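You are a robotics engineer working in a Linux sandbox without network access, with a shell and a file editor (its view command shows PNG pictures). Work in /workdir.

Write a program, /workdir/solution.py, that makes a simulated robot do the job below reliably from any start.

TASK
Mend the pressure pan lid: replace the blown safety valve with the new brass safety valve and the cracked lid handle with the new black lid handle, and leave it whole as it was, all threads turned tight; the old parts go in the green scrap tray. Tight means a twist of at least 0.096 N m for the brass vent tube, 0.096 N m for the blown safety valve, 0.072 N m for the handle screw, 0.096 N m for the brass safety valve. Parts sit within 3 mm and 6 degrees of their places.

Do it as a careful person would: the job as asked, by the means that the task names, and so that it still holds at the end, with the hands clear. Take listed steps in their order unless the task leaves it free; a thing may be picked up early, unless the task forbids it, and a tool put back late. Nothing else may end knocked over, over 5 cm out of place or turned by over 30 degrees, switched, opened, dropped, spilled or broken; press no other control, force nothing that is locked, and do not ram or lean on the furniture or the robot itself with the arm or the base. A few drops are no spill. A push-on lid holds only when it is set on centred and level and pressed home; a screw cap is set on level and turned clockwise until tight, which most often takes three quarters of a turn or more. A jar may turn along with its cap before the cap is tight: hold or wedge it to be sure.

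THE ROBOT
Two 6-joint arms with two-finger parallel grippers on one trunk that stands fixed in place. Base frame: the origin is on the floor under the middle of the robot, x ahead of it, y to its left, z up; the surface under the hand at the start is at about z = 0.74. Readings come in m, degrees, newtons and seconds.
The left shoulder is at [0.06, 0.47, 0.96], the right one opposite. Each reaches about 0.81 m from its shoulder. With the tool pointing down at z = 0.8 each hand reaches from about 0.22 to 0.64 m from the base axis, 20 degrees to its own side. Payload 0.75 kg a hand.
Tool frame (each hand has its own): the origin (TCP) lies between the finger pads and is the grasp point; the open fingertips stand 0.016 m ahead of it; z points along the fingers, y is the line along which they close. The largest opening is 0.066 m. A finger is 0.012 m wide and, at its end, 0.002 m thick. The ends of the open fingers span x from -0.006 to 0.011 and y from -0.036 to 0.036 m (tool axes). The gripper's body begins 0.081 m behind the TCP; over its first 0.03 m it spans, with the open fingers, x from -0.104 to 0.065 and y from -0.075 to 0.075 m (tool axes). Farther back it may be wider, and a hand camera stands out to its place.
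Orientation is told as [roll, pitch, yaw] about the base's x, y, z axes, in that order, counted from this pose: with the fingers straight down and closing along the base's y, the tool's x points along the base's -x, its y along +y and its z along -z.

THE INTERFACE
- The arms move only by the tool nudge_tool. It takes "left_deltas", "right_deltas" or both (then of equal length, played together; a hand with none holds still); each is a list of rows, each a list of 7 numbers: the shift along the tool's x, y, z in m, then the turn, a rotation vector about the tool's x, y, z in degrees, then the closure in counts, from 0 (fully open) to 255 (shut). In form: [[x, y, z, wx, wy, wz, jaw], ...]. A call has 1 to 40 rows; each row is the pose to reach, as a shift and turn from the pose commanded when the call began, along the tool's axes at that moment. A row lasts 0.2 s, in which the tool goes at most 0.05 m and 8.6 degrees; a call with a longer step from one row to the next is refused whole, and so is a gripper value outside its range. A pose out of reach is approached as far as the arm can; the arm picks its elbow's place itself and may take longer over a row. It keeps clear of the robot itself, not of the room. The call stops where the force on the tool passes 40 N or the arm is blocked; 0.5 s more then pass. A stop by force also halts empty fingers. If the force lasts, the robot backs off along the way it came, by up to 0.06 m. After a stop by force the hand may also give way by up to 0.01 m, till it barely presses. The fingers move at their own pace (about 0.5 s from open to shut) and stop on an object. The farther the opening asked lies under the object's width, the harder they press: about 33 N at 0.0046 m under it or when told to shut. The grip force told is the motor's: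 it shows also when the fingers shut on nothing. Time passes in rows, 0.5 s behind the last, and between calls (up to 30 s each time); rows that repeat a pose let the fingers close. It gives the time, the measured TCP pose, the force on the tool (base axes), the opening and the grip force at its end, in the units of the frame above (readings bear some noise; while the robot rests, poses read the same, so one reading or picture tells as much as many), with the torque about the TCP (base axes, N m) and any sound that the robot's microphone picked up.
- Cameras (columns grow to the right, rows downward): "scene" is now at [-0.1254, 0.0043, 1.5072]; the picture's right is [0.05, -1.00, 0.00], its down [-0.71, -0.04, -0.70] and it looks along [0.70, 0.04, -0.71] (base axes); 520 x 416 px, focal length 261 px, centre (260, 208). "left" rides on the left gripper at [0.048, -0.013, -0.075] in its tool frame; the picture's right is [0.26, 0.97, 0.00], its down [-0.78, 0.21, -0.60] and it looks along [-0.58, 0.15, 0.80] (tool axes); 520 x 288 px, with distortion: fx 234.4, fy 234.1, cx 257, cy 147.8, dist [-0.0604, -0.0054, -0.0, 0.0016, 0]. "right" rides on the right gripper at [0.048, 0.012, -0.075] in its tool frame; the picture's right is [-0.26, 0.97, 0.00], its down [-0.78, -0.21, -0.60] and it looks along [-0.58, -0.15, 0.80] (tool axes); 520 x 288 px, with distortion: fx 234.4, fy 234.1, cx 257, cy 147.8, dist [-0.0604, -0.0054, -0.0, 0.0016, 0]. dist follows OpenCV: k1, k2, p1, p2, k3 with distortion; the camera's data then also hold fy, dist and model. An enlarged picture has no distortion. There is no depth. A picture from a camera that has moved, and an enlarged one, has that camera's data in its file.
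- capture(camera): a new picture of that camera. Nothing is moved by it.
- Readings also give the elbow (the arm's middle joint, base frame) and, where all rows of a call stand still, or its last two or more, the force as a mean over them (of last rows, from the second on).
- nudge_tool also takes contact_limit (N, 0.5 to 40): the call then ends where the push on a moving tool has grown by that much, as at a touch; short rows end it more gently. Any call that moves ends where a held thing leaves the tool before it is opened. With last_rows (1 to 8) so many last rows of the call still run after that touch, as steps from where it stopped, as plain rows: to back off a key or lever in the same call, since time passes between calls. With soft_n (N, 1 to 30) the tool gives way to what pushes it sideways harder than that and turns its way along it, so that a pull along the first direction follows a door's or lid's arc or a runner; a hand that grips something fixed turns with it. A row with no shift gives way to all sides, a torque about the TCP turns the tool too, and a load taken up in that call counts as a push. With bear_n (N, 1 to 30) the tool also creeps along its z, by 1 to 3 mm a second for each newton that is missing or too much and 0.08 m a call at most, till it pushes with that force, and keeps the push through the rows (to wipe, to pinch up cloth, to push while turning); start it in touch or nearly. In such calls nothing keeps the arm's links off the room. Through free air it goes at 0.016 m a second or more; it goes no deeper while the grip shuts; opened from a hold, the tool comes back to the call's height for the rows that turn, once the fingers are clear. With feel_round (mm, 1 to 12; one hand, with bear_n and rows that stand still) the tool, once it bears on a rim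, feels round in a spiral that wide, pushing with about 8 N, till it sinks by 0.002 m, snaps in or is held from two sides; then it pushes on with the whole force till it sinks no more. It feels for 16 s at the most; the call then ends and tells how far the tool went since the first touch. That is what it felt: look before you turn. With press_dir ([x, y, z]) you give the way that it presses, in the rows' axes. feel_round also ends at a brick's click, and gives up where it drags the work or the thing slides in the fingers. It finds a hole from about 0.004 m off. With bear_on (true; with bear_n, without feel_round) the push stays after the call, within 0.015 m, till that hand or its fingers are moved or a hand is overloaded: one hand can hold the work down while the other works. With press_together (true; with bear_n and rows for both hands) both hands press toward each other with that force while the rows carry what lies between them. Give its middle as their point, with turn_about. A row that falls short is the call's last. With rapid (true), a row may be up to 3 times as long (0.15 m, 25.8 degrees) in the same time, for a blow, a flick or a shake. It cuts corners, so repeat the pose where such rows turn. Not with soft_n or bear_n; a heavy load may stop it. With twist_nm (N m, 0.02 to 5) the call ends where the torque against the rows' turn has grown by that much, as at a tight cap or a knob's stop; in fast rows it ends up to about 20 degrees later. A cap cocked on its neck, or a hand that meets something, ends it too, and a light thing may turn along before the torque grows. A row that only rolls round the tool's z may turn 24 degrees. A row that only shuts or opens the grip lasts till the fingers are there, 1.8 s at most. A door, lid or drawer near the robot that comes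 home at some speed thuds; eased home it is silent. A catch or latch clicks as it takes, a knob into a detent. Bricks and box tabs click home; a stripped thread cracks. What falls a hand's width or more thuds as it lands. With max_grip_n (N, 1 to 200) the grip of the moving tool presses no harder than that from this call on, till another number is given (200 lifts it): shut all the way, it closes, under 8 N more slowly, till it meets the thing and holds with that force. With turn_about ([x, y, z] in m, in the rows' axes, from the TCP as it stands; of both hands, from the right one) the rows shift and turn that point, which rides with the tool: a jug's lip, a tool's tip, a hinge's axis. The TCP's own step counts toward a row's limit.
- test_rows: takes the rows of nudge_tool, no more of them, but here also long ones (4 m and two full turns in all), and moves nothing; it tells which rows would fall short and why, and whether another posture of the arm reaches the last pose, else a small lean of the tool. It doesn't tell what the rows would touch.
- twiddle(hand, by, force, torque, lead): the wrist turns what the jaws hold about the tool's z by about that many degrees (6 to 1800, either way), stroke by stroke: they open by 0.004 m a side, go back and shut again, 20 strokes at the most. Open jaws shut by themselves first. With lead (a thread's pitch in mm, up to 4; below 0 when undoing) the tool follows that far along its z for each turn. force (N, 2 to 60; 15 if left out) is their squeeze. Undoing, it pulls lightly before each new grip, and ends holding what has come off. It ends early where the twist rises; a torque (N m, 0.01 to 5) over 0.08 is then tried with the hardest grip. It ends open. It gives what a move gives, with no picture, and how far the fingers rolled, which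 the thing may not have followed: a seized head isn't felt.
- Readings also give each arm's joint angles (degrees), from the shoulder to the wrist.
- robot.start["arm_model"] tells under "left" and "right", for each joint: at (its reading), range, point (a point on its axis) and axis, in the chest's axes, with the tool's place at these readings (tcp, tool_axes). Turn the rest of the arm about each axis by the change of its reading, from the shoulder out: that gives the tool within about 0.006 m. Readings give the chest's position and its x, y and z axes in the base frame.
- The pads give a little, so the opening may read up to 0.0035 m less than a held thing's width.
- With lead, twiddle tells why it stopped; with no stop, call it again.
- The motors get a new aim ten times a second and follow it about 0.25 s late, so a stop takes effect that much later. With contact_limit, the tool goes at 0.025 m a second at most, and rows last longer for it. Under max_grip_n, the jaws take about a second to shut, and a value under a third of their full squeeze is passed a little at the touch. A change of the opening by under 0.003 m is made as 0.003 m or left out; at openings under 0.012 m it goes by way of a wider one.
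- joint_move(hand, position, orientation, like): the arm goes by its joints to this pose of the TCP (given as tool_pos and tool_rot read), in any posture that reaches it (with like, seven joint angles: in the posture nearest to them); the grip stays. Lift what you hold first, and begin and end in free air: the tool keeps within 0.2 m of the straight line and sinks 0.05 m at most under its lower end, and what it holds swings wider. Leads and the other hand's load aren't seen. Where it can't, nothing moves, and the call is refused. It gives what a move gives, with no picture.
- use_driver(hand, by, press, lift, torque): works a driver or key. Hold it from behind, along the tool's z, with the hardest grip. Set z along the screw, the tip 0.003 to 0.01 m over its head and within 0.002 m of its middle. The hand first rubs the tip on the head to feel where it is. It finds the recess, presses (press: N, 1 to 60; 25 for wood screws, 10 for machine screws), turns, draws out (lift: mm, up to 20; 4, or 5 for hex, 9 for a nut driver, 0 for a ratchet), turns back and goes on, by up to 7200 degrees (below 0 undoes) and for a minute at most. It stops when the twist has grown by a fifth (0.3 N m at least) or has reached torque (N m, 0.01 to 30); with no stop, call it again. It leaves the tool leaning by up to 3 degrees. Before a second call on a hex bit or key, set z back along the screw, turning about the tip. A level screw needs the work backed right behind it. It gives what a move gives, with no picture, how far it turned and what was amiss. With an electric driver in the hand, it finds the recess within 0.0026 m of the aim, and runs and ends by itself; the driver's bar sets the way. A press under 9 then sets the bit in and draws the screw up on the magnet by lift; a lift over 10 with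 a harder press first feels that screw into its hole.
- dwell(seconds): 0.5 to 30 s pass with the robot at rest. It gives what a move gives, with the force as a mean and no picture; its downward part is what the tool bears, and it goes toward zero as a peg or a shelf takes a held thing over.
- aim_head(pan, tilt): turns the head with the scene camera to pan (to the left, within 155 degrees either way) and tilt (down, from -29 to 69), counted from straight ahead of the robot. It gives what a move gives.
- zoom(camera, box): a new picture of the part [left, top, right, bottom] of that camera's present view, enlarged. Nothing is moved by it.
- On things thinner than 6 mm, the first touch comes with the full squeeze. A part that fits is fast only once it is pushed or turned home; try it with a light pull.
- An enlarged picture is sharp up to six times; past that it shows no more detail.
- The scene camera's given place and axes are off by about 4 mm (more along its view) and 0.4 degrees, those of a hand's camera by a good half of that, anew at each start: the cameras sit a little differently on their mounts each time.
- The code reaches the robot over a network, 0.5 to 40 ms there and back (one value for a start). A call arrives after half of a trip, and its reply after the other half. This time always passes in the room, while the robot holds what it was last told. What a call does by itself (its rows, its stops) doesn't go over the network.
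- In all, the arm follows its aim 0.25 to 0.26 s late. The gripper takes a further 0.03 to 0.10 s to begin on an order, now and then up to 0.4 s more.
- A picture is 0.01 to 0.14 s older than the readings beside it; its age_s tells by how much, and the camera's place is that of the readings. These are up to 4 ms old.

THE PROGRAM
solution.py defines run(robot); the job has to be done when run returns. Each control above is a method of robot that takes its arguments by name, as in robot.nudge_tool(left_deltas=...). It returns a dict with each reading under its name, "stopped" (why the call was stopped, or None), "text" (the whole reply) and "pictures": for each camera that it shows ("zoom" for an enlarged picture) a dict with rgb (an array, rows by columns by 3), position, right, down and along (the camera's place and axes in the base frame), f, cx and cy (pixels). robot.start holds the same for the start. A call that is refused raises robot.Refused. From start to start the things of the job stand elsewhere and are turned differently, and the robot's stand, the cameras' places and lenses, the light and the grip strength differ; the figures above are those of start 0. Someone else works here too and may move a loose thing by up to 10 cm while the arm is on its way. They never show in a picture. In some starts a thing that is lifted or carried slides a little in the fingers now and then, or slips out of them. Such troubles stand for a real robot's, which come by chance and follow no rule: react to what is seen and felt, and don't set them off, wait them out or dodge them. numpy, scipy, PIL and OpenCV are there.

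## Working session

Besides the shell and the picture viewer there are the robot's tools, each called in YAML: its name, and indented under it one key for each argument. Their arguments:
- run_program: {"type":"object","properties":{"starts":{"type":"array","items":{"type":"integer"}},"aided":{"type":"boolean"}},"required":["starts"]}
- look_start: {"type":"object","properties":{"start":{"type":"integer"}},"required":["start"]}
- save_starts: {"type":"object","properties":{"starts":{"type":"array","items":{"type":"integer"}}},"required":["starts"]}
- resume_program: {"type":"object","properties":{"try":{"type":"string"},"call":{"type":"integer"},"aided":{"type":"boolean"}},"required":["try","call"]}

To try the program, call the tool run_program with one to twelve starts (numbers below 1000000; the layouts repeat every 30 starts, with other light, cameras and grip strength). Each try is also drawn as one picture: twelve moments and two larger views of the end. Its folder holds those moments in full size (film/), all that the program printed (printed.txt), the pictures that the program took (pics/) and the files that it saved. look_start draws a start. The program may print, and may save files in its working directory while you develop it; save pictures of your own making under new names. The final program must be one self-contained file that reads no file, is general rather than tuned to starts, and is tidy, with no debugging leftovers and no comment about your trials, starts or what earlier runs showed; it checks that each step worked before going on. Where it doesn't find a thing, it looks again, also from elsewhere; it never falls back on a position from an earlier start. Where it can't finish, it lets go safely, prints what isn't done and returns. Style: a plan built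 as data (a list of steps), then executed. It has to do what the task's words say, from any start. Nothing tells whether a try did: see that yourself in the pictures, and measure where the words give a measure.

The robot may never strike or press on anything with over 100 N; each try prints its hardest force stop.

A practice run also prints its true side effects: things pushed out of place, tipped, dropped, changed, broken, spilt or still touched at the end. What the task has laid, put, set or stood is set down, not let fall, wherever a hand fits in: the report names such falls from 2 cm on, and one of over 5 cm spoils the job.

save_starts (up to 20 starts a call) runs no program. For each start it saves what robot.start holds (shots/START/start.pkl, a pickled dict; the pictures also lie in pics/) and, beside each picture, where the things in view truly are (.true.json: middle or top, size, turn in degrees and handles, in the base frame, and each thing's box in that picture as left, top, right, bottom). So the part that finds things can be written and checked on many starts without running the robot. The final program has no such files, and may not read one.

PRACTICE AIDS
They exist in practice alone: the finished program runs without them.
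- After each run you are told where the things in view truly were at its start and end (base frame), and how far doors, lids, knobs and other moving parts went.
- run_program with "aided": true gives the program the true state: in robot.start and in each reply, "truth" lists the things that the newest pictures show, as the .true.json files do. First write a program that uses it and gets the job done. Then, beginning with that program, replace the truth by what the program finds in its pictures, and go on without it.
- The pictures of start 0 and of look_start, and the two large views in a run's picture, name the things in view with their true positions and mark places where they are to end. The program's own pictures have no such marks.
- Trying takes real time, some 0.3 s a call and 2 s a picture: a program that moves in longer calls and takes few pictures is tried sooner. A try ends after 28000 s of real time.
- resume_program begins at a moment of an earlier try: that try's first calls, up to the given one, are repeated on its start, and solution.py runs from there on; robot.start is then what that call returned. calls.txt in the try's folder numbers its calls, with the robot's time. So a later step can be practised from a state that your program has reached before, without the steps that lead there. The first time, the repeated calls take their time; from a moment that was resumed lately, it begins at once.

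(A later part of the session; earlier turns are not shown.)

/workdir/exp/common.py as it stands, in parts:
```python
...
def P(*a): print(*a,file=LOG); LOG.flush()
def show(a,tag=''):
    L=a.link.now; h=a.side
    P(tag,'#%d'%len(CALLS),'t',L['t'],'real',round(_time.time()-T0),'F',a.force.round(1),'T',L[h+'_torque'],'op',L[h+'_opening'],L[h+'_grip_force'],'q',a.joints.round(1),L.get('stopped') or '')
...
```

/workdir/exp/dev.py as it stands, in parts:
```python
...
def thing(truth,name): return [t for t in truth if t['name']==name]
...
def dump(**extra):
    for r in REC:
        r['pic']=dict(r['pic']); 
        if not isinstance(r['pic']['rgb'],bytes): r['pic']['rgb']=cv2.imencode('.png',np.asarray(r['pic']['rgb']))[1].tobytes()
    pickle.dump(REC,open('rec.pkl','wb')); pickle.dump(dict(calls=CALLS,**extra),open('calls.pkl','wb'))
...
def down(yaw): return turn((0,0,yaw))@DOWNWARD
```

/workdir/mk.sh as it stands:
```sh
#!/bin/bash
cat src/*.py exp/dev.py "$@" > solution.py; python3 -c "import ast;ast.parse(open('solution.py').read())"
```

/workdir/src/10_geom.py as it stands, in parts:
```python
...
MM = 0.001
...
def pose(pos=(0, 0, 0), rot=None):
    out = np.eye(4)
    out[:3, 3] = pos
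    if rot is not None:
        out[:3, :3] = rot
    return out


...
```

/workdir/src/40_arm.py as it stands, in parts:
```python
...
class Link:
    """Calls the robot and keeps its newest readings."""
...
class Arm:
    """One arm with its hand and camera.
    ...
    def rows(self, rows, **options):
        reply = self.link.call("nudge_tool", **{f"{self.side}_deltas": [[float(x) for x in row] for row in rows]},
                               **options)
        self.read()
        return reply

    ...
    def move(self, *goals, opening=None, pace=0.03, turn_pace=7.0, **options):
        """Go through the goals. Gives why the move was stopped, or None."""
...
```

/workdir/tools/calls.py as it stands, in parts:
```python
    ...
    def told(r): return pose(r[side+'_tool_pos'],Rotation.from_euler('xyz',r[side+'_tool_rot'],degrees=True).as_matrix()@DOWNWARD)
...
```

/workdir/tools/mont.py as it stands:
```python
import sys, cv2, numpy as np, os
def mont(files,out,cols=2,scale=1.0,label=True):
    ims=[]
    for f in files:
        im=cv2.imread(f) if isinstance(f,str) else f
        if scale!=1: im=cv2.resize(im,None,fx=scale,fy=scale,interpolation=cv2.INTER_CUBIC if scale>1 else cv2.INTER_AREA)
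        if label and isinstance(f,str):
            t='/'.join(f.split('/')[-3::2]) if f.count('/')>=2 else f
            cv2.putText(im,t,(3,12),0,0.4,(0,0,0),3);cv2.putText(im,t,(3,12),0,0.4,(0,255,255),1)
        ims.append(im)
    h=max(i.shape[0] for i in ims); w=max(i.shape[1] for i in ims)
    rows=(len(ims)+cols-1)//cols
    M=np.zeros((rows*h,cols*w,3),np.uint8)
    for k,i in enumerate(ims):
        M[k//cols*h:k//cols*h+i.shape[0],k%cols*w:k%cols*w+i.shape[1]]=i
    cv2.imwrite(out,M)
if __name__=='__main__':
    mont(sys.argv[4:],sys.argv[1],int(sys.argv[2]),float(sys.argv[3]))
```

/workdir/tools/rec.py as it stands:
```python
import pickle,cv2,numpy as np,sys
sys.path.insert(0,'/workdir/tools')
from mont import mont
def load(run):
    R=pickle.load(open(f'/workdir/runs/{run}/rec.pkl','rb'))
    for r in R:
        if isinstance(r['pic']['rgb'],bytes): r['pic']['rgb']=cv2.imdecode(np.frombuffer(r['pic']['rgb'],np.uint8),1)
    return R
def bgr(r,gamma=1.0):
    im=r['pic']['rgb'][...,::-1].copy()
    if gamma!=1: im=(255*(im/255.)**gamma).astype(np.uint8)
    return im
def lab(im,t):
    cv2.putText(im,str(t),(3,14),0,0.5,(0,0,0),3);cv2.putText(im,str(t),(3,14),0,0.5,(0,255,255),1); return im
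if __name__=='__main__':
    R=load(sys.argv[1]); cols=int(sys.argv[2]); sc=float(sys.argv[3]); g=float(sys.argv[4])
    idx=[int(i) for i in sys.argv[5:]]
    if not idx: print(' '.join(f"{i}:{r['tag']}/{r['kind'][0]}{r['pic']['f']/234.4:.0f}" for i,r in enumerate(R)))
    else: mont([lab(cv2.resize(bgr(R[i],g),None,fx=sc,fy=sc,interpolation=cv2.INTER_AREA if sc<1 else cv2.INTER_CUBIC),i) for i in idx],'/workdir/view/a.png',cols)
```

View /workdir/start0/pics/000_scene.png

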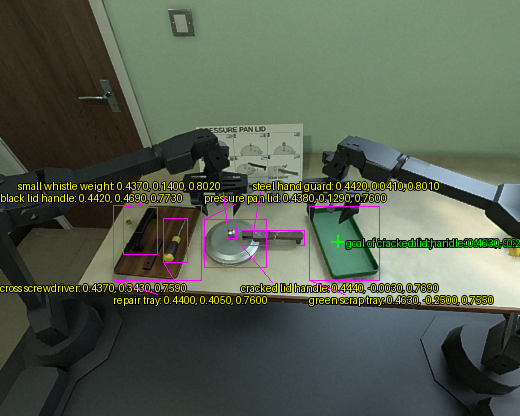

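```bash
cd /workdir && ls runs; ls runs/015_start5; cat runs/015_start5/log.txt; cat shots/0/pics/000_scene.true.json | python3 -c "
import json,sys
d=json.load(sys.stdin)
for t in (d if isinstance(d,list) else d.get('things',d)): print(t)"; python3 tools/rec.py 007_start0 3 1 0.8 39 41 43 45 47 49 51 53 54
```

```text
002_start1
003_start0
004_start1
004_start10
004_start11
004_start13
004_start19
004_start2
004_start3
004_start4
004_start5
004_start7
004_start8
004_start9
005_start0
006_start0
007_start0
008_start0
008_start5
009_start5
010_start5
011_start5
012_start0
012_start1
012_start5
013_start5
014_start0
014_start1
014_start5
015_start13
015_start5
calls.pkl
calls.txt
film
film.png
log.txt
pics
printed.txt
rec.pkl
solution.py
mount 0.784795014916353 [-1.04 -0.22 -2.51  0.   -0.02  0.01]
 #9 t 9.5 real 9 F [-4.9  4.7  0.7] T [0.2, 0.1, -0.03] op 0.0299 0.1 q [ 38.6  26.7  87.   11.2  58.7 -53.5] 
look 0.8 1161 new [ 3.84 -3.35  0.17 -1.26] offs [-0.57 -0.16 -0.04  2.41  0.62  1.08]
look 0.86 910 new [ 0.23  0.64  0.06 -0.34] offs [-0.66  0.04 -0.29  2.52  0.73  0.62]
settle [ 0.26 -0.12 -0.03]
look 0.83 772 new [ 0.13  0.21  0.05 -0.09] offs [-0.68  0.11 -0.42  2.58  0.78  0.49]
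[ 1.32 -0.56 -1.11 -0.02  0.4   0.08]
[ 0.16  0.21 -0.67  0.27 -0.21 -0.03]
 #25 t 19.2 real 24 F [ 0.7 -0.4  0.7] T [-0.04, -0.11, 0.04] op 0.0141 0.0 q [ 41.3  36.3  86.6  10.6  48.2 -56.5] 
28 31.5 [-1.65  1.96 -1.07] [-0.9  1.3  0.7] [([0.425, 0.137, 0.785], -87.0, 0), ([0.426, 0.114, 0.785], 35.0, 0)] real 58 
31 44.2 [-1.59  1.19 -0.89] [-3.3  1.4  0.8] [([0.424, 0.138, 0.785], -87.0, 0), ([0.426, 0.114, 0.786], -142.0, 0)] real 87 
34 56.4 [-1.84  1.62 -0.94] [-3.6  3.4  1.1] [([0.425, 0.137, 0.785], -87.0, 0), ([0.427, 0.113, 0.786], 29.0, 0)] real 111 
37 68.9 [-0.75  2.7  -1.07] [ 1.6 -1.6  1. ] [([0.426, 0.137, 0.785], -86.0, 0), ([0.428, 0.113, 0.786], -144.0, 0)] real 133 
40 80.7 [-0.62  2.01 -1.2 ] [-4.   4.   0.6] [([0.425, 0.137, 0.785], -86.0, 0), ([0.427, 0.113, 0.787], 15.0, 0)] real 151 
43 93.2 [-1.55  2.31 -1.33] [ 0.6 -0.9  1.2] [([0.426, 0.137, 0.785], -86.0, 0), ([0.427, 0.113, 0.787], -167.0, 0)] real 167 
46 105.6 [-1.68  2.54 -1.08] [ 0.9 -0.7  0.8] [([0.425, 0.136, 0.785], -86.0, 0), ([0.427, 0.113, 0.787], -7.0, 0)] real 186 
49 118.3 [-3.19  1.55 -0.85] [ 0.6 -0.4  0.6] [([0.424, 0.137, 0.785], -86.0, 0), ([0.426, 0.113, 0.788], 173.0, 0)] real 215 
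52 130.3 [-1.57  1.1  -0.97] [ 1.3 -0.1  0.3] [([0.424, 0.137, 0.785], -86.0, 0), ([0.425, 0.114, 0.788], -26.0, 0)] real 242 
55 142.4 [-2.1   1.79 -1.1 ] [-2.2  1.8  0.3] [([0.424, 0.138, 0.785], -86.0, 0), ([0.426, 0.114, 0.789], 151.0, 0)] real 262 
58 154.8 [-1.32  1.41 -1.05] [-0.1  0.1  2.2] [([0.424, 0.138, 0.785], -86.0, 0), ([0.426, 0.114, 0.789], -60.0, 0)] real 288 
61 167.0 [-1.59  1.85 -1.2 ] [ 0.1 -0.1  1.5] [([0.425, 0.138, 0.785], -85.0, 0), ([0.427, 0.114, 0.789], 127.0, 0)] real 312 
64 179.5 [-1.42  2.78 -1.15] [0.4 0.5 0. ] [([0.425, 0.137, 0.785], -85.0, 0), ([0.427, 0.113, 0.79], -64.0, 0)] real 333 
67 190.8 [-1.76  2.14 -0.87] [ 1.5 -1.2  0.9] [([0.425, 0.137, 0.785], -85.0, 0), ([0.427, 0.113, 0.79], -77.0, 0)] real 355 
look 0.75 546 new [0.64 0.05 0.01 1.85] offs [-0.66  0.03 -0.33  2.58  0.56  0.75]
settle [ 0.08  0.6  -0.9 ]
look 0.75 438 new [0.36 0.16 0.09 0.07] offs [-0.68  0.07 -0.35  2.57  0.52  0.83]
[ 1.48 -0.3  -0.82  0.23  0.59 -0.01]
[ 1.33 -0.14  0.37  0.13  0.39 -0.02]
 #80 t 198.9 real 365 F [ 3.2 -2.9 -3.8] T [0.14, 0.12, -0.02] op 0.013 0.0 q [ 43.6  38.4  81.   -2.6  59.6 -45. ] 
83 210.1 [-5.    3.4  -7.35] [ 4.9 -5.1 -2.8] [([0.425, 0.137, 0.785], -85.0, 0), ([0.427, 0.113, 0.79], -77.0, 0)] real 373 
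86 221.8 [-5.14  3.62 -9.05] [ 2.5 -3.3 -3.3] [([0.425, 0.137, 0.785], -85.0, 0), ([0.427, 0.113, 0.79], -77.0, 0)] real 381 
89 234.1 [ -6.8    4.62 -10.97] [ 2.6 -1.8 -1.4] [([0.425, 0.137, 0.785], -85.0, 0), ([0.427, 0.113, 0.79], -77.0, 0)] real 388 
92 246.8 [ -6.05   4.37 -11.55] [-0.5  0.9 -1.5] [([0.425, 0.137, 0.785], -85.0, 0), ([0.427, 0.113, 0.79], -77.0, 0)] real 396 
95 257.9 [ -5.82   3.71 -12.07] [-3.3  2.  -1. ] [([0.425, 0.137, 0.785], -85.0, 0), ([0.427, 0.113, 0.79], -77.0, 0)] real 403 
98 270.6 [ -6.73   4.54 -13.68] [ 0.2 -0.4 -0.3] [([0.425, 0.137, 0.785], -85.0, 0), ([0.427, 0.113, 0.79], -77.0, 0)] real 411 
101 282.1 [ -6.03   3.96 -13.16] [ 1.3 -0.8 -1.1] [([0.425, 0.137, 0.785], -85.0, 0), ([0.427, 0.113, 0.79], -77.0, 0)] real 419 
104 294.6 [ -6.62   4.34 -13.68] [-0.1 -0.2 -1. ] [([0.425, 0.137, 0.785], -85.0, 0), ([0.427, 0.113, 0.79], -77.0, 0)] real 427 
107 306.8 [ -6.3    4.67 -14.36] [-2.1  1.7  0.4] [([0.425, 0.137, 0.785], -85.0, 0), ([0.427, 0.113, 0.79], -77.0, 0)] real 434 
110 318.9 [ -6.5    4.33 -14.67] [-0.7 -0.6  0.3] [([0.425, 0.137, 0.785], -85.0, 0), ([0.427, 0.113, 0.79], -77.0, 0)] real 441 
113 331.6 [ -6.06   4.25 -14.16] [-1.1  1.2 -0.9] [([0.425, 0.137, 0.785], -85.0, 0), ([0.427, 0.113, 0.79], -77.0, 0)] real 448 
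116 343.5 [ -6.17   4.05 -13.87] [-1.4  1.7  0.7] [([0.425, 0.137, 0.785], -85.0, 0), ([0.427, 0.113, 0.79], -77.0, 0)] real 456 
119 356.2 [ -6.38   4.27 -14.56] [-1.7  0.8 -0.1] [([0.425, 0.137, 0.785], -85.0, 0), ([0.427, 0.113, 0.79], -77.0, 0)] real 463 
122 367.7 [ -6.18   4.28 -14.56] [-1.4  1.   0. ] [([0.425, 0.137, 0.785], -85.0, 0), ([0.427, 0.113, 0.79], -77.0, 0)] real 471 
look 0.76 549 new [0.44 0.37 0.   0.24] offs [-0.67  0.02 -0.26  2.56  0.4   0.99]
{'name': 'pressure pan lid', 'centre': [0.438, 0.129, 0.76], 'size': [0.221, 0.198, 0.041], 'yaw': -87.0, 'tilt': 0, 'foot_top_z': [0.74, 0.781], 'box': [204, 219, 266, 267]}
{'name': 'black lid handle', 'centre': [0.442, 0.469, 0.773], 'size': [0.222, 0.031, 0.057], 'yaw': -2.0, 'tilt': 0, 'foot_top_z': [0.744, 0.801], 'box': [123, 207, 157, 254]}
{'name': 'steel hand guard', 'centre': [0.442, 0.041, 0.801], 'size': [0.046, 0.034, 0.022], 'yaw': -87.0, 'tilt': 0, 'foot_top_z': [0.79, 0.812], 'box': [253, 231, 267, 237]}
{'name': 'small whistle weight', 'centre': [0.437, 0.14, 0.802], 'size': [0.03, 0.03, 0.036], 'yaw': -87.0, 'tilt': 0, 'foot_top_z': [0.784, 0.82], 'box': [227, 227, 236, 238]}
{'name': 'handle screw', 'centre': [0.441, 0.055, 0.785], 'size': [0.009, 0.009, 0.022], 'yaw': -87.0, 'tilt': 0, 'foot_top_z': [0.774, 0.796]}
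{'name': 'cracked lid handle', 'centre': [0.444, -0.003, 0.769], 'size': [0.222, 0.031, 0.057], 'yaw': -87.0, 'tilt': 0, 'foot_top_z': [0.74, 0.797], 'box': [241, 230, 304, 245]}
{'name': 'scrap tray', 'top': [0.463, -0.25, 0.744], 'size': [0.152, 0.292], 'yaw': -79.0}
{'name': 'green scrap tray', 'centre': [0.463, -0.25, 0.755], 'size': [0.16, 0.3, 0.03], 'yaw': -79.0, 'tilt': 0, 'foot_top_z': [0.74, 0.77], 'box': [309, 206, 379, 280]}
{'name': 'cross screwdriver', 'centre': [0.437, 0.343, 0.759], 'size': [0.204, 0.034, 0.031], 'yaw': -2.0, 'tilt': 0, 'foot_top_z': [0.744, 0.775], 'handles': [[0.38, 0.345, 0.759]], 'box': [163, 218, 187, 262]}
{'name': 'repair tray', 'centre': [0.44, 0.405, 0.76], 'size': [0.22, 0.32, 0.04], 'yaw': -92.0, 'tilt': 0, 'foot_top_z': [0.74, 0.78], 'box': [113, 205, 201, 280]}
```

View /workdir/view/a.png

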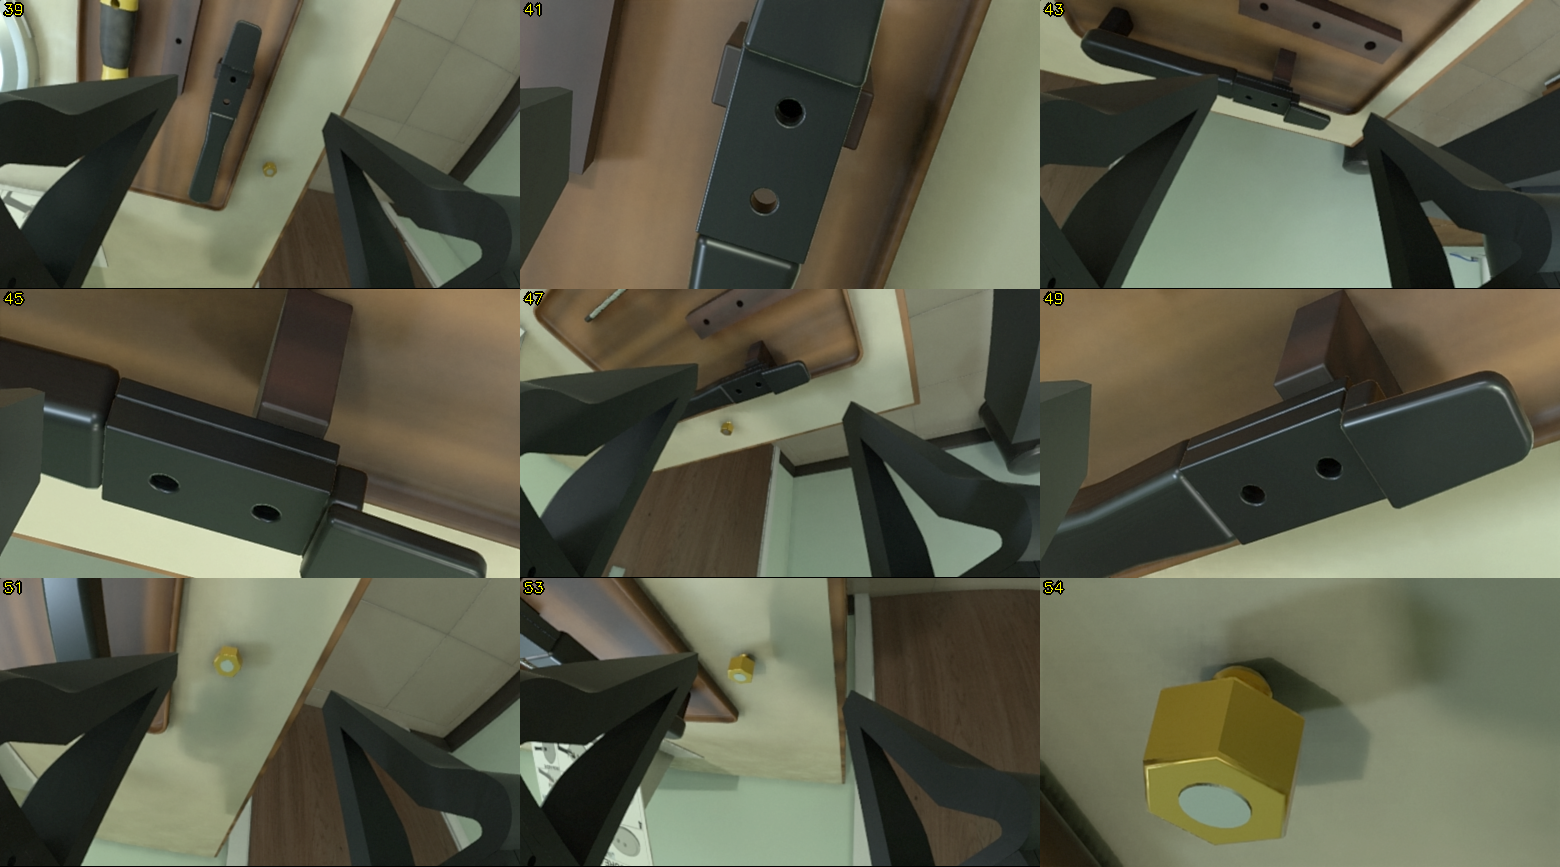

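```bash
cd /workdir && cat runs/015_start13/log.txt | head -40; python3 tools/rec.py 007_start0 3 1 0.8; ls shots/0/pics; cat shots/0/pics/000_left.true.json | head -c 1500
```

```text
mount 0.8875113528634141 [-0.59  2.95 -2.12 -0.01 -0.01 -0.03]
 #9 t 9.4 real 9 F [-8.5  9.4 -0.4] T [-0.14, -0.24, 0.07] op 0.0307 0.0 q [ 50.2  40.   63.8  12.1  71.7 -67.9] 
look 0.84 1085 new [-1.99 -3.45 -0.03 -1.38] offs [-0.16  0.    0.1  -0.13  1.49  1.04]
look 0.86 959 new [ 0.03  0.74 -0.01  0.71] offs [-0.11  0.01  0.08 -0.24  1.36  1.77]
settle [ 0.11  0.58 -1.93]
look 0.84 742 new [0.11 0.32 0.03 0.05] offs [-0.09  0.06  0.02 -0.27  1.37  1.86]
[ 0.95  0.62 -3.24 -0.14  0.09 -0.11]
[-1.18  1.53 -0.97 -0.62 -0.14  0.37]
 #22 t 16.4 real 21 F [-4.7  5.6  3. ] T [-0.17, -0.18, 0.06] op 0.0139 0.0 q [ 52.2  46.4  67.   13.6  59.5 -71.7] 
25 27.0 [-3.6   0.54  0.6 ] [-0.1  1.9  1.7] [([0.38, 0.024, 0.785], -115.0, 0), ([0.37, 0.002, 0.785], 38.0, 0)] real 58 
28 38.0 [-3.41  0.41  0.75] [0.  0.5 3.2] [([0.38, 0.024, 0.785], -114.0, 0), ([0.37, 0.002, 0.786], -165.0, 0)] real 94 
31 49.6 [-4.41  0.86  1.  ] [ 1.5 -2.4  3.9] [([0.379, 0.024, 0.785], -114.0, 0), ([0.369, 0.002, 0.786], 8.0, 0)] real 131 
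34 60.5 [-4.6   0.48  0.93] [ 2.1 -2.4  3.1] [([0.379, 0.023, 0.785], -114.0, 0), ([0.369, 0.001, 0.786], 167.0, 0)] real 165 
37 71.2 [-4.22  0.92  1.06] [-1.5 -0.1  3.1] [([0.378, 0.023, 0.785], -113.0, 0), ([0.369, 0.001, 0.787], -34.0, 0)] real 201 
40 82.1 [-4.4  -0.39  0.99] [-1.9  2.9  2.4] [([0.378, 0.023, 0.785], -113.0, 0), ([0.368, 0.001, 0.787], 110.0, 0)] real 233 
43 93.2 [-4.97  0.59  1.13] [-1.2  1.   2.6] [([0.378, 0.023, 0.785], -113.0, 0), ([0.369, 0.001, 0.787], -81.0, 0)] real 268 
46 104.4 [-3.98  0.66  0.7 ] [-0.3  1.5  1.8] [([0.378, 0.024, 0.785], -112.0, 0), ([0.369, 0.002, 0.788], 84.0, 0)] real 300 
49 114.7 [-3.94  0.45  0.97] [ 1.8 -2.7  5. ] [([0.379, 0.024, 0.785], -113.0, 0), ([0.37, 0.002, 0.788], -152.0, 0)] real 331 
52 126.3 [-4.24 -0.13  0.95] [-2.   0.3  2.4] [([0.38, 0.024, 0.785], -113.0, 0), ([0.371, 0.002, 0.788], 12.0, 0)] real 368 
55 137.2 [-4.13  0.13  1.02] [-2.3  2.4  3.6] [([0.381, 0.023, 0.785], -113.0, 0), ([0.372, 0.001, 0.789], 152.0, 0)] real 405 
58 148.3 [-3.7   0.74  1.13] [-2.8  2.6  3.1] [([0.381, 0.024, 0.785], -114.0, 0), ([0.371, 0.002, 0.789], -58.0, 0)] real 440 
61 159.2 [-3.3   0.71  0.95] [-2.8  3.2  2. ] [([0.38, 0.024, 0.785], -113.0, 0), ([0.37, 0.002, 0.789], 98.0, 0)] real 472 
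64 169.3 [-3.93  0.54  1.09] [-0.8  1.6  2.3] [([0.379, 0.024, 0.785], -114.0, 0), ([0.37, 0.002, 0.79], -150.0, 0)] real 509 
look 0.84 604 new [0.57 0.16 0.07 1.25] offs [-0.15  0.04  0.07 -0.23  1.23  1.99]
settle [0.22 0.63 0.4 ]
look 0.86 474 new [0.1  0.09 0.02 0.04] offs [-0.16  0.04  0.08 -0.21  1.2   2.05]
[ 0.97  0.04 -3.37  0.15  0.2  -0.28]
[ 0.92 -0.17  0.65  0.06 -0.   -0.18]
 #80 t 180.4 real 522 F [ 2.  -2.6 -1.9] T [0.06, 0.08, 0.0] op 0.0129 0.1 q [ 54.4  48.6  62.    0.3  68.1 -62. ] 
83 191.6 [-1.86  1.93 -2.58] [ 1.   0.4 -1.8] [([0.382, 0.023, 0.785], 3.0, 0), ([0.372, 0.0, 0.79], -149.0, 0)] real 540 
86 203.3 [-1.99  2.54 -6.07] [-0.2 -0.4  0.2] [([0.382, 0.023, 0.785], 39.0, 0), ([0.372, 0.001, 0.79], -149.0, 0)] real 551 
89 215.1 [-2.66  3.19 -6.15] [ 4.4 -4.2 -0.6] [([0.382, 0.023, 0.785], 39.0, 0), ([0.372, 0.001, 0.79], -149.0, 0)] real 559 
92 226.6 [-2.29  2.69 -6.36] [ 0.5 -0.3 -0.4] [([0.382, 0.023, 0.785], 39.0, 0), ([0.372, 0.001, 0.79], -149.0, 0)] real 566 
95 237.9 [-1.72  2.67 -6.56] [ 2.6 -4.   0.3] [([0.382, 0.023, 0.785], 39.0, 0), ([0.372, 0.001, 0.79], -149.0, 0)] real 574 
98 250.3 [-2.18  3.21 -7.25] [-4.2  5.  -0.8] [([0.382, 0.023, 0.785], 39.0, 0), ([0.372, 0.001, 0.79], -149.0, 0)] real 582 
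101 261.4 [-1.54  2.02 -6.07] [-5.4  6.8 -1.5] [([0.382, 0.023, 0.785], 39.0, 0), ([0.372, 0.001, 0.79], -149.0, 0)] real 588 
104 273.1 [-2.32  3.64 -7.44] [ 1.5 -2.7  0.8] [([0.382, 0.023, 0.785], 39.0, 0), ([0.372, 0.001, 0.79], -149.0, 0)] real 596 
107 285.7 [-2.49  3.62 -7.33] [ 3.1 -4.4 -0.6] [([0.382, 0.023, 0.785], 39.0, 0), ([0.372, 0.001, 0.79], -149.0, 0)] real 604 
110 296.4 [-2.52  3.02 -7.25] [ 1.8 -2.6 -0.1] [([0.382, 0.023, 0.785], 39.0, 0), ([0.372, 0.001, 0.79], -149.0, 0)] real 612 
113 308.9 [-2.02  3.86 -8.04] [-2.6  2.3 -0.5] [([0.382, 0.023, 0.785], 39.0, 0), ([0.372, 0.001, 0.79], -149.0, 0)] real 619 
0:finger/r1 1:finger/z4 2:finger/z4 3:finger/r1 4:finger/z4 5:finger/z4 6:finger/r1 7:finger/z4 8:finger/z4 9:finger/r1 10:finger/z4 11:finger/z4 12:lid/l1 13:lid/z2 14:lid/z5 15:lid/z3 16:lid/l1 17:lid/z2 18:lid/z4 19:lid/z4 20:lid/l1 21:lid/z2 22:lid/z4 23:lid/z4 24:lid/z2 25:lid/l1 26:lid/z2 27:lid/z4 28:lid/z4 29:lid/z2 30:lid/l1 31:lid/z2 32:lid/z4 33:lid/z4 34:lid/l1 35:lid/z2 36:lid/z4 37:lid/z4 38:lid/z3 39:tray/l1 40:tray/z2 41:tray/z4 42:tray/z3 43:tray/l1 44:tray/z2 45:tray/z4 46:tray/z3 47:tray/l1 48:tray/z2 49:tray/z4 50:tray/z3 51:tray/l1 52:tray/z6 53:tray/l1 54:tray/z6
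000_left.json
000_left.png
000_left.true.json
000_right.json
000_right.png
000_right.true.json
000_scene.json
000_scene.png
000_scene.true.json
{"time_s": 0.0, "things": [{"name": "pressure pan lid", "centre": [0.438, 0.129, 0.76], "size": [0.221, 0.198, 0.041], "yaw": -87.0, "tilt": 0, "foot_top_z": [0.74, 0.781], "box": [162, 27, 304, 148]}, {"name": "black lid handle", "centre": [0.442, 0.469, 0.773], "size": [0.222, 0.031, 0.057], "yaw": -2.0, "tilt": 0, "foot_top_z": [0.744, 0.801], "box": [373, 104, 475, 200]}, {"name": "steel hand guard", "centre": [0.442, 0.041, 0.801], "size": [0.046, 0.034, 0.022], "yaw": -87.0, "tilt": 0, "foot_top_z": [0.79, 0.812], "box": [175, 87, 188, 105]}, {"name": "small whistle weight", "centre": [0.437, 0.14, 0.802], "size": [0.03, 0.03, 0.036], "yaw": -87.0, "tilt": 0, "foot_top_z": [0.784, 0.82], "box": [228, 98, 249, 122]}, {"name": "handle screw", "centre": [0.441, 0.055, 0.785], "size": [0.009, 0.009, 0.022], "yaw": -87.0, "tilt": 0, "foot_top_z": [0.774, 0.796], "box": [177, 92, 184, 99]}, {"name": "cracked lid handle", "centre": [0.444, -0.003, 0.769], "size": [0.222, 0.031, 0.057], "yaw": -87.0, "tilt": 0, "foot_top_z": [0.74, 0.797], "box": [64, 53, 218, 113]}, {"name": "scrap tray", "top": [0.463, -0.25, 0.744], "size": [0.152, 0.292], "yaw": -79.0}, {"name": "green scrap tray", "centre": [0.463, -0.25, 0.755], "size": [0.16, 0.3, 0.03], "yaw": -79.0, "tilt": 0, "foot_top_z": [0.74, 0.77], "box": [-19, -15, 68, 94]}, {"name": "cross screwdriver", "centre": [0.437, 0.343, 0.759], "size": [0.204, 0.034, 0.031], "yaw": -2.0, "tilt": 0, "foot_top_z": [0.744, 0.775], "handles
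```

```bash
cd /workdir && python3 tools/calls.py 015_start5 10 30; echo; python3 tools/calls.py 015_start5 62 95; echo;  python3 tools/calls.py 015_start13 10 28; python3 tools/calls.py 015_start13 66 90
```

```text
12 2  2.36  2.41 -0.05 |  6.40  6.59 -0.18 | -0.04 -0.14  0.10 | -1.49 -1.25 -0.24 | -7.51 -7.59  0.08 | -2.53 -2.59  0.07 [  1.1 -20.  -53.6] [-5.4, 5.2, 1.9] [0.06, 0.16, -0.02] 0.0141 
15 1  0.38  0.26  0.07 |  1.96  1.94 -0.17 | -0.01 -0.14  0.23 |  0.21 -0.02 -0.00 | -2.00 -1.91 -0.02 |  0.11 -0.07  0.25 [  1.   -2.9 -15.5] [-6.0, 4.6, 2.2] [0.14, 0.12, -0.04] 0.0141 
16 2  0.05  0.16 -0.05 |  0.18  0.25 -0.23 |  0.23 -0.05  0.50 |  0.29 -0.02  0.30 | -0.00 -0.43  0.42 | -0.00  0.05  0.20 [ 0.  -1.6 -1.8] [-2.4, 1.4, 2.3] [0.13, 0.12, -0.03] 0.0141 
17 2  0.05  0.09 -0.08 | -0.54 -0.04 -0.74 | -0.05  0.02  0.43 | -0.11 -0.02  0.21 |  0.47  0.19  0.69 |  0.30  0.29  0.21 [-1.1 -0.1  0.1] [-2.3, 2.3, -1.3] [-0.11, -0.14, 0.07] 0.0141 
18 2 -0.02 -0.01 -0.09 |  0.20  0.06 -0.60 |  0.30 -0.08  0.81 | -0.30  0.08 -0.17 |  0.27  0.47  0.50 |  0.27 -0.07  0.55 [-1.1  0.6 -0.3] [-0.6, 0.5, 1.4] [-0.05, -0.16, -0.03] 0.0141 
19 2  0.00  0.02 -0.11 | -0.31  0.01 -0.92 | -0.08 -0.06  0.79 | -0.35 -0.46 -0.05 | -0.00  0.63 -0.13 |  0.31  0.89 -0.04 [-0.9  1.9 -0.3] [-5.0, 4.3, -0.9] [-0.21, -0.13, 0.05] 0.0141 
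20 2  0.01  0.01 -0.11 |  0.04 -0.02 -0.85 |  0.45  0.15  1.09 |  0.00 -0.04 -0.01 | -0.46 -0.73  0.14 | -0.37 -0.36 -0.05 [ 1.4 -0.9 -0.2] [3.7, -1.8, 0.2] [0.14, 0.16, 0.01] 0.0141 
23 2 -0.31 -0.02 -0.40 |  1.01  0.50 -0.34 |  0.18  0.20  1.07 |  0.75  0.22  0.52 | -0.74 -0.57 -0.03 | -0.80 -0.44 -0.42 [-0.5  0.2 -5. ] [-1.2, -0.3, 1.8] [0.19, 0.13, -0.06] 0.0141 
24 1 -0.02 -0.24 -0.19 |  0.46  0.19 -0.07 | -0.57 -0.20  0.70 |  0.58  0.91  0.20 | -0.51 -0.05 -0.48 | -0.39 -0.71 -0.09 [ 0.8 -1.  -0.3] [-6.5, 6.5, 5.7] [0.27, 0.14, -0.04] 0.0139 
25 3 -0.06 -0.00 -0.24 | -0.70  0.05 -0.83 |  0.32 -0.13  1.15 |  0.00  0.03  0.17 |  0.00 -0.42 -0.06 | -0.00 -0.00 -0.09 [ 1.7 -1.3  0.4] [-0.6, 0.4, 0.2] [-0.04, -0.11, 0.04] 0.0141 
26 36  0.00  0.04 -0.28 |  0.00 -0.09 -0.74 |  0.00  0.09  1.06 |  0.00  0.01  0.16 |  0.00 -0.14  0.08 |  0.00  0.52 -0.62 [-0.1 -0.3  0.4] [-0.9, 1.3, 0.7] [-0.12, -0.07, 0.06] 0.0134 
29 36  0.00  0.03 -0.31 |  0.00  0.04 -0.77 |  0.00 -0.04  1.10 |  0.00  0.03  0.13 |  0.00  0.20 -0.12 |  0.00 -0.38 -0.23 [-0.7  0.  -0.2] [-3.3, 1.4, 0.8] [-0.05, -0.15, 0.02] 0.0134 

62 36  0.00 -0.11  0.11 |  0.00  0.05 -0.05 |  0.00 -0.06  0.06 |  0.00  0.12 -0.12 |  0.00 -0.07  0.07 |  0.00 -0.48  0.48 [ 0.9  0.2 -0.1] [0.4, 0.5, 0.0] [-0.07, -0.19, 0.01] 0.013 
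65 36  0.00  0.06  0.06 |  0.00  0.03 -0.09 |  0.00 -0.02  0.08 |  0.00  0.06 -0.18 |  0.00  0.06  0.01 |  0.00  0.01  0.47 [-0.6 -0.4 -0.2] [1.5, -1.2, 0.9] [0.1, 0.11, -0.05] 0.013 
68 1 -0.40 -0.21 -0.13 | -4.35 -3.02 -1.41 |  0.59  0.27  0.40 | -1.23 -1.19 -0.22 |  3.37  3.06  0.31 |  0.96  0.82  0.61 [-1.3  6.1 23.4] [6.6, -6.2, -3.2] [-0.13, -0.14, 0.07] 0.013 
69 2  2.68  2.47  0.07 |  4.46  2.42  0.64 | -7.12 -5.84 -0.88 | -12.30 -12.35 -0.17 | 11.99 11.65  0.65 |  9.64  9.74  0.52 [-0.5 17.9  2.5] [-6.4, 5.5, 1.6] [-0.1, -0.05, 0.02] 0.013 
72 1  0.28  0.03  0.32 |  2.36  2.71  0.29 | -0.15 -0.54 -0.48 |  0.20  0.18 -0.15 | -2.25 -1.47 -0.12 |  1.61  1.12  1.01 [  0.8  -2.  -20.8] [-5.2, 6.0, 2.3] [0.16, 0.1, -0.06] 0.013 
73 2 -0.08  0.06  0.18 | -0.69 -0.02 -0.37 |  0.19  0.04 -0.34 |  0.15  0.08 -0.08 | -0.09 -0.36  0.15 |  0.12  0.43  0.70 [ 0.2 -1.3  0. ] [-0.7, -0.1, -1.0] [0.03, -0.04, -0.04] 0.013 
74 2  0.06  0.04  0.19 |  0.21  0.04 -0.21 |  0.11 -0.09 -0.13 |  0.00  0.00 -0.08 |  0.15  0.20  0.11 | -0.13  0.04  0.53 [-0.4 -0.1  0.1] [-0.9, 1.0, -0.3] [-0.16, -0.15, -0.01] 0.013 
75 2 -0.01 -0.00  0.18 |  0.03 -0.02 -0.16 |  0.10  0.05 -0.09 | -0.12 -0.00 -0.21 |  0.09 -0.04  0.23 | -0.00  0.00  0.53 [-0.1  0.1 -0.1] [1.7, -1.9, -0.7] [0.06, 0.08, -0.03] 0.013 
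78 2  0.12  0.05  0.25 |  0.99  0.54  0.30 |  0.76  0.24  0.43 | -0.25 -0.42 -0.04 | -1.12 -0.43 -0.46 | -0.17  0.07  0.29 [-0.4  1.5 -5.7] [0.8, -0.5, 2.2] [0.08, 0.16, 0.01] 0.013 
79 1 -0.02 -0.03  0.26 |  0.03  0.01  0.31 |  0.43  0.23  0.63 |  0.37  0.07  0.26 | -1.08 -0.46 -1.08 | -0.25 -0.05  0.09 [ 0.1 -0.1 -1.2] [-0.3, 0.8, 12.9] [0.31, 0.1, 0.06] 0.0128 
80 3 -0.04 -0.00  0.22 | -2.19 -0.53 -1.34 | -0.80  0.04 -0.20 |  0.00  0.25  0.01 | -0.05 -0.72 -0.40 |  0.00 -0.42  0.50 [ 2.1 -3.1  4.4] [1.8, -2.2, -3.4] [0.14, 0.12, -0.02] 0.013 
81 36  0.00  0.12  0.10 |  0.00 -0.33 -1.02 |  0.00 -0.09 -0.12 |  0.00 -0.01  0.03 |  0.00 -0.41  0.01 |  0.00  0.64 -0.14 [ 1.3 -2.7  3.3] [4.9, -5.1, -2.8] [0.06, 0.11, 0.02] 0.013 
84 36  0.00 -0.01  0.11 |  0.00 -0.21 -0.81 |  0.00  0.03 -0.15 |  0.00  0.00  0.02 |  0.00  0.04 -0.03 |  0.00 -0.01 -0.13 [ 0.2 -0.1  1.7] [2.5, -3.3, -3.3] [-0.05, 0.03, 0.04] 0.013 
87 36  0.00 -0.02  0.12 |  0.00 -0.13 -0.67 |  0.00 -0.16  0.01 |  0.00  0.18 -0.15 |  0.00 -0.14  0.12 |  0.00 -0.30  0.17 [ 1.  -1.5  1.9] [2.6, -1.8, -1.4] [-0.11, -0.09, 0.0] 0.013 
90 36  0.00  0.02  0.10 |  0.00 -0.18 -0.49 |  0.00  0.21 -0.20 |  0.00 -0.17  0.01 |  0.00 -0.03  0.14 |  0.00  0.10  0.07 [-0.3  0.7  0.6] [-0.5, 0.9, -1.5] [-0.14, -0.06, 0.01] 0.013 
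93 36  0.00 -0.00  0.10 |  0.00 -0.03 -0.46 |  0.00 -0.06 -0.14 |  0.00  0.10 -0.09 |  0.00  0.29 -0.15 |  0.00 -0.36  0.43 [-0.6  0.2  0.5] [-3.3, 2.0, -1.0] [-0.13, -0.11, 0.01] 0.013 

12 2  1.52  1.69 -0.17 |  3.59  3.60 -0.01 |  3.89  2.79  1.10 |  1.15  0.94  0.21 | -9.05 -8.54 -0.51 | -3.36 -3.20 -0.15 [ -7.6 -17.2 -46.4] [1.5, -2.0, 2.9] [0.14, 0.16, -0.02] 0.0139 
15 1  0.04 -0.00 -0.13 |  1.98  1.99 -0.01 |  0.32  0.25  1.16 |  0.45  0.49  0.17 | -2.52 -2.56 -0.47 | -0.26 -0.68  0.26 [  1.5  -2.7 -19.4] [2.1, -1.9, 3.3] [0.21, 0.1, -0.06] 0.0139 
16 2 -0.05  0.02 -0.19 |  0.01  0.18 -0.18 | -0.43  0.04  0.69 |  0.00  0.18 -0.02 |  0.17 -0.10 -0.19 |  0.33  0.08  0.51 [-0.7 -0.2 -1.8] [-1.6, 2.1, 2.4] [0.18, 0.02, -0.08] 0.0139 
17 2 -0.00  0.02 -0.22 | -0.62 -0.08 -0.72 | -0.12 -0.14  0.70 | -0.21 -0.19 -0.04 |  0.24  0.47 -0.42 |  0.32  0.53  0.30 [-0.3  0.7  1.2] [-5.4, 7.4, -0.3] [-0.19, -0.09, 0.08] 0.0139 
20 2  0.14 -0.01 -0.06 |  0.89  0.35 -0.19 |  0.89  0.25  1.34 | -0.15 -0.21  0.03 | -0.82 -0.70 -0.54 | -0.24 -0.03  0.09 [ 0.9  0.5 -4.6] [1.4, -1.0, 3.2] [0.15, 0.21, -0.03] 0.0139 
21 2  0.20  0.21 -0.07 |  0.29  0.17 -0.07 | -0.79  0.08  0.48 |  0.28  0.07  0.24 | -0.42 -0.81 -0.15 | -0.22 -0.36  0.22 [-0.4 -2.6 -1.7] [-2.0, 2.7, 1.9] [0.21, 0.05, -0.09] 0.0139 
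22 3 -0.01  0.01 -0.09 |  0.23  0.22 -0.06 |  0.27 -0.13  0.88 | -0.00  0.19  0.04 |  0.00  0.06 -0.21 |  0.00 -0.10  0.33 [-0.6 -0.4 -1.4] [-6.1, 7.0, 3.1] [-0.17, -0.18, 0.06] 0.0139 
23 36  0.00  0.20 -0.28 |  0.00  0.01 -0.08 |  0.00 -0.09  0.97 |  0.00  0.06 -0.02 |  0.00 -0.02 -0.19 |  0.00  0.28  0.05 [-1.4 -1.6  0.4] [-0.1, 1.9, 1.7] [-0.16, -0.14, 0.05] 0.0132 
26 36  0.00 -0.06 -0.22 |  0.00  0.05 -0.12 |  0.00 -0.04  1.01 |  0.00  0.15 -0.17 |  0.00  0.10 -0.29 |  0.00  0.15 -0.10 [ 0.   0.2 -0.2] [0.0, 0.5, 3.2] [0.12, 0.2, -0.04] 0.0139 
66 2  3.43  3.50 -0.07 |  4.12  2.14  1.98 | -6.57 -5.47 -1.10 | -12.89 -12.60 -0.29 |  9.14  9.12  0.02 |  8.68  8.11  0.57 [-2.9 11.6  1.3] [-8.0, 10.0, 0.0] [-0.21, -0.1, -0.01] 0.0129 
69 1 -0.08  0.00 -0.15 |  1.98  2.15  1.82 |  0.96 -0.11 -0.03 | -0.39 -0.55 -0.13 | -2.54 -1.90 -0.62 |  1.77  1.97  0.37 [  2.7  -0.7 -19.9] [1.1, -1.7, 3.1] [0.11, 0.21, 0.01] 0.0129 
70 2  0.01 -0.02 -0.12 | -0.70  0.00  1.12 | -0.37  0.06 -0.46 | -0.00 -0.00 -0.13 | -0.20 -0.06 -0.76 | -0.12  0.18  0.07 [ 0.1  0.2 -0.3] [-4.1, 5.8, -0.8] [-0.09, -0.1, -0.03] 0.0129 
71 2 -0.00  0.02 -0.14 |  0.02  0.01  1.13 |  0.33 -0.02 -0.11 |  0.11 -0.04  0.03 | -0.21 -0.08 -0.89 | -0.32 -0.47  0.23 [ 0.2 -0.3  0. ] [0.9, -2.3, 0.5] [0.2, 0.08, -0.02] 0.0129 
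72 2  0.07  0.01 -0.08 | -0.06  0.06  1.00 | -0.13 -0.05 -0.19 |  0.12  0.18 -0.03 | -0.13 -0.33 -0.70 |  0.08  0.05  0.26 [ 0.2 -1.4 -0.3] [2.3, -3.6, -0.1] [0.22, 0.12, -0.04] 0.0129 
73 2  0.02  0.00 -0.05 |  0.13  0.00  1.13 | -0.14  0.00 -0.33 | -0.00  0.00 -0.03 |  0.15  0.00 -0.54 |  0.00  0.00  0.26 [0. 0. 0.] [2.1, -3.9, 0.1] [0.13, 0.04, -0.04] 0.0129 
74 2  0.06  0.07 -0.06 |  0.08  0.01  1.20 | -0.16 -0.02 -0.48 | -0.00  0.00 -0.03 |  0.15  0.01 -0.39 |  0.00 -0.03  0.30 [-0.5 -0.4  0. ] [0.5, 0.6, -0.6] [-0.03, -0.06, -0.02] 0.0129 
75 2 -0.08 -0.03 -0.11 |  0.14 -0.10  1.44 |  0.07  0.18 -0.59 | -0.18  0.00 -0.21 |  0.16 -0.07 -0.16 |  0.18 -0.03  0.51 [0.  0.5 0.1] [-1.0, 2.6, 0.8] [-0.21, -0.08, -0.01] 0.0129 
78 2 -0.27 -0.14 -0.24 |  0.47  0.19  1.72 |  0.66  0.08 -0.01 |  0.21  0.00 -0.01 | -0.66 -0.04 -0.77 | -0.03  0.25  0.22 [ 0.7  1.4 -2.2] [-2.9, 3.3, 1.5] [-0.08, -0.17, -0.06] 0.0129 
79 2  0.16 -0.04 -0.04 |  0.33  0.15  1.91 |  0.69  0.53  0.15 |  0.20  0.14  0.06 | -0.99 -0.86 -0.90 | -0.36 -0.19  0.04 [-0.2  0.1 -4. ] [4.6, -5.3, 9.4] [0.36, 0.08, 0.04] 0.0129 
80 3 -0.07 -0.02 -0.08 | -1.41 -0.01  0.51 | -0.82 -0.05 -0.62 |  0.00  0.04  0.02 | -0.04 -0.07 -0.87 | -0.00 -0.04  0.08 [ 0.4 -0.4  0.4] [2.1, -0.9, -2.3] [0.06, 0.08, 0.0] 0.0129 
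81 36  0.00  0.18 -0.27 |  0.00 -0.29  0.81 |  0.00 -0.00 -0.61 |  0.00 -0.09  0.11 |  0.00 -0.46 -0.41 |  0.00  0.63 -0.55 [ 0.2 -2.8  2.9] [1.0, 0.4, -1.8] [-0.13, 0.01, 0.03] 0.0135 
84 36  0.00 -0.07 -0.19 |  0.00 -0.31  1.12 |  0.00 -0.10 -0.51 |  0.00  0.14 -0.04 |  0.00  0.23 -0.64 |  0.00 -0.22 -0.33 [ 0.5 -0.3  3.5] [-0.2, -0.4, 0.2] [0.14, 0.15, 0.03] 0.0129 
87 36  0.00 -0.01 -0.18 |  0.00 -0.03  1.15 |  0.00  0.05 -0.56 |  0.00  0.10 -0.13 |  0.00 -0.29 -0.35 |  0.00 -0.24 -0.09 [ 0.3 -0.8  0.1] [4.4, -4.2, -0.6] [0.09, -0.03, 0.0] 0.0129 
90 36  0.00  0.01 -0.20 |  0.00 -0.04  1.20 |  0.00  0.04 -0.60 |  0.00 -0.05 -0.08 |  0.00  0.14 -0.49 |  0.00  0.23 -0.32 [-0.3  0.5  0.2] [0.5, -0.3, -0.4] [0.13, 0.21, -0.04] 0.0129 
```

```bash
cd /workdir && cat > exp/e13.py <<'EOF'
def run(robot):
  try:
    link=Link(robot); a=Arm(link,'right')
    c=np.array(thing(robot.start['truth'],'scrap tray')[0]['top'])
    G=pose((0.40,c[1],0.744+0.016+0.02),down(0))
    a.move(G,opening=0.0); show(a)
    z0=a.told[2,3]
    def step(dx,dy,dz,n=4,**k):
        v=a.told[:3,:3].T@np.array([dx,dy,dz])*MM
        r=a.rows([[*v,0,0,0,255]]*n,**k); P(len(CALLS),(dx,dy,dz),k,'pos',((a.told[:3,3]-G[:3,3])*1e3).round(1),'F',r['right_wrist_force'],'mean',r.get('right_mean force'),'T',r['right_torque'],'q',a.joints.round(2),r['stopped'] or '')
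    for i in range(18): step(0,0,-3)
    for i in range(3): step(0,0,0,10)
    for i in range(12): step(0,0,3)
    for i in range(2): step(0,0,0,10)
    for n in (2,2,5,5,10,2,1): step(0,0,0,20,bear_n=n)
    for i in range(2): step(0,0,0,10)
    step(0,0,20,2); step(0,0,0,10)
    step(0,0,-40,1,contact_limit=3);step(0,0,0,10)
    step(0,0,20,2); step(0,0,0,10)
    step(0,0,-40,1,contact_limit=6);step(0,0,0,10)
    step(0,0,30,2)
  finally: dump()
EOF
./mk.sh exp/common.py exp/e13.py
```

```text
(no output)
```

run_program:
  starts: [0]
  aided: true

```text
start 0: the program ran to its end; ended at 108 s after 54 calls; force stops 1, the hardest at 41 N; side effects: none; picture: runs/016_start0/film.png
truly, at the start (base frame, m): pressure pan lid middle [0.438, 0.129, 0.76], turned -87.0 degrees; black lid handle middle [0.442, 0.469, 0.773], turned -2.0 degrees; steel hand guard middle [0.442, 0.041, 0.801], turned -87.0 degrees; small whistle weight middle [0.437, 0.14, 0.802], turned -87.0 degrees; handle screw middle [0.441, 0.055, 0.785], turned -87.0 degrees; cracked lid handle middle [0.444, -0.003, 0.769], turned -87.0 degrees; scrap tray top [0.463, -0.25, 0.744], turned -79.0 degrees; green scrap tray middle [0.463, -0.25, 0.755], turned -79.0 degrees; cross screwdriver middle [0.437, 0.343, 0.759], turned -2.0 degrees; repair tray middle [0.44, 0.405, 0.76], turned -92.0 degrees
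truly, at the end (base frame, m): pressure pan lid middle [0.438, 0.129, 0.76], turned -87.0 degrees; black lid handle middle [0.442, 0.469, 0.773], turned -2.0 degrees; steel hand guard middle [0.442, 0.041, 0.801], turned -87.0 degrees; small whistle weight middle [0.437, 0.14, 0.802], turned -87.0 degrees; handle screw middle [0.441, 0.055, 0.785], turned -87.0 degrees; cracked lid handle middle [0.444, -0.003, 0.769], turned -87.0 degrees; scrap tray top [0.474, -0.242, 0.744], turned -79.0 degrees; green scrap tray middle [0.474, -0.242, 0.755], turned -79.0 degrees; cross screwdriver middle [0.437, 0.343, 0.759], turned -2.0 degrees; repair tray middle [0.44, 0.405, 0.76], turned -92.0 degrees
```

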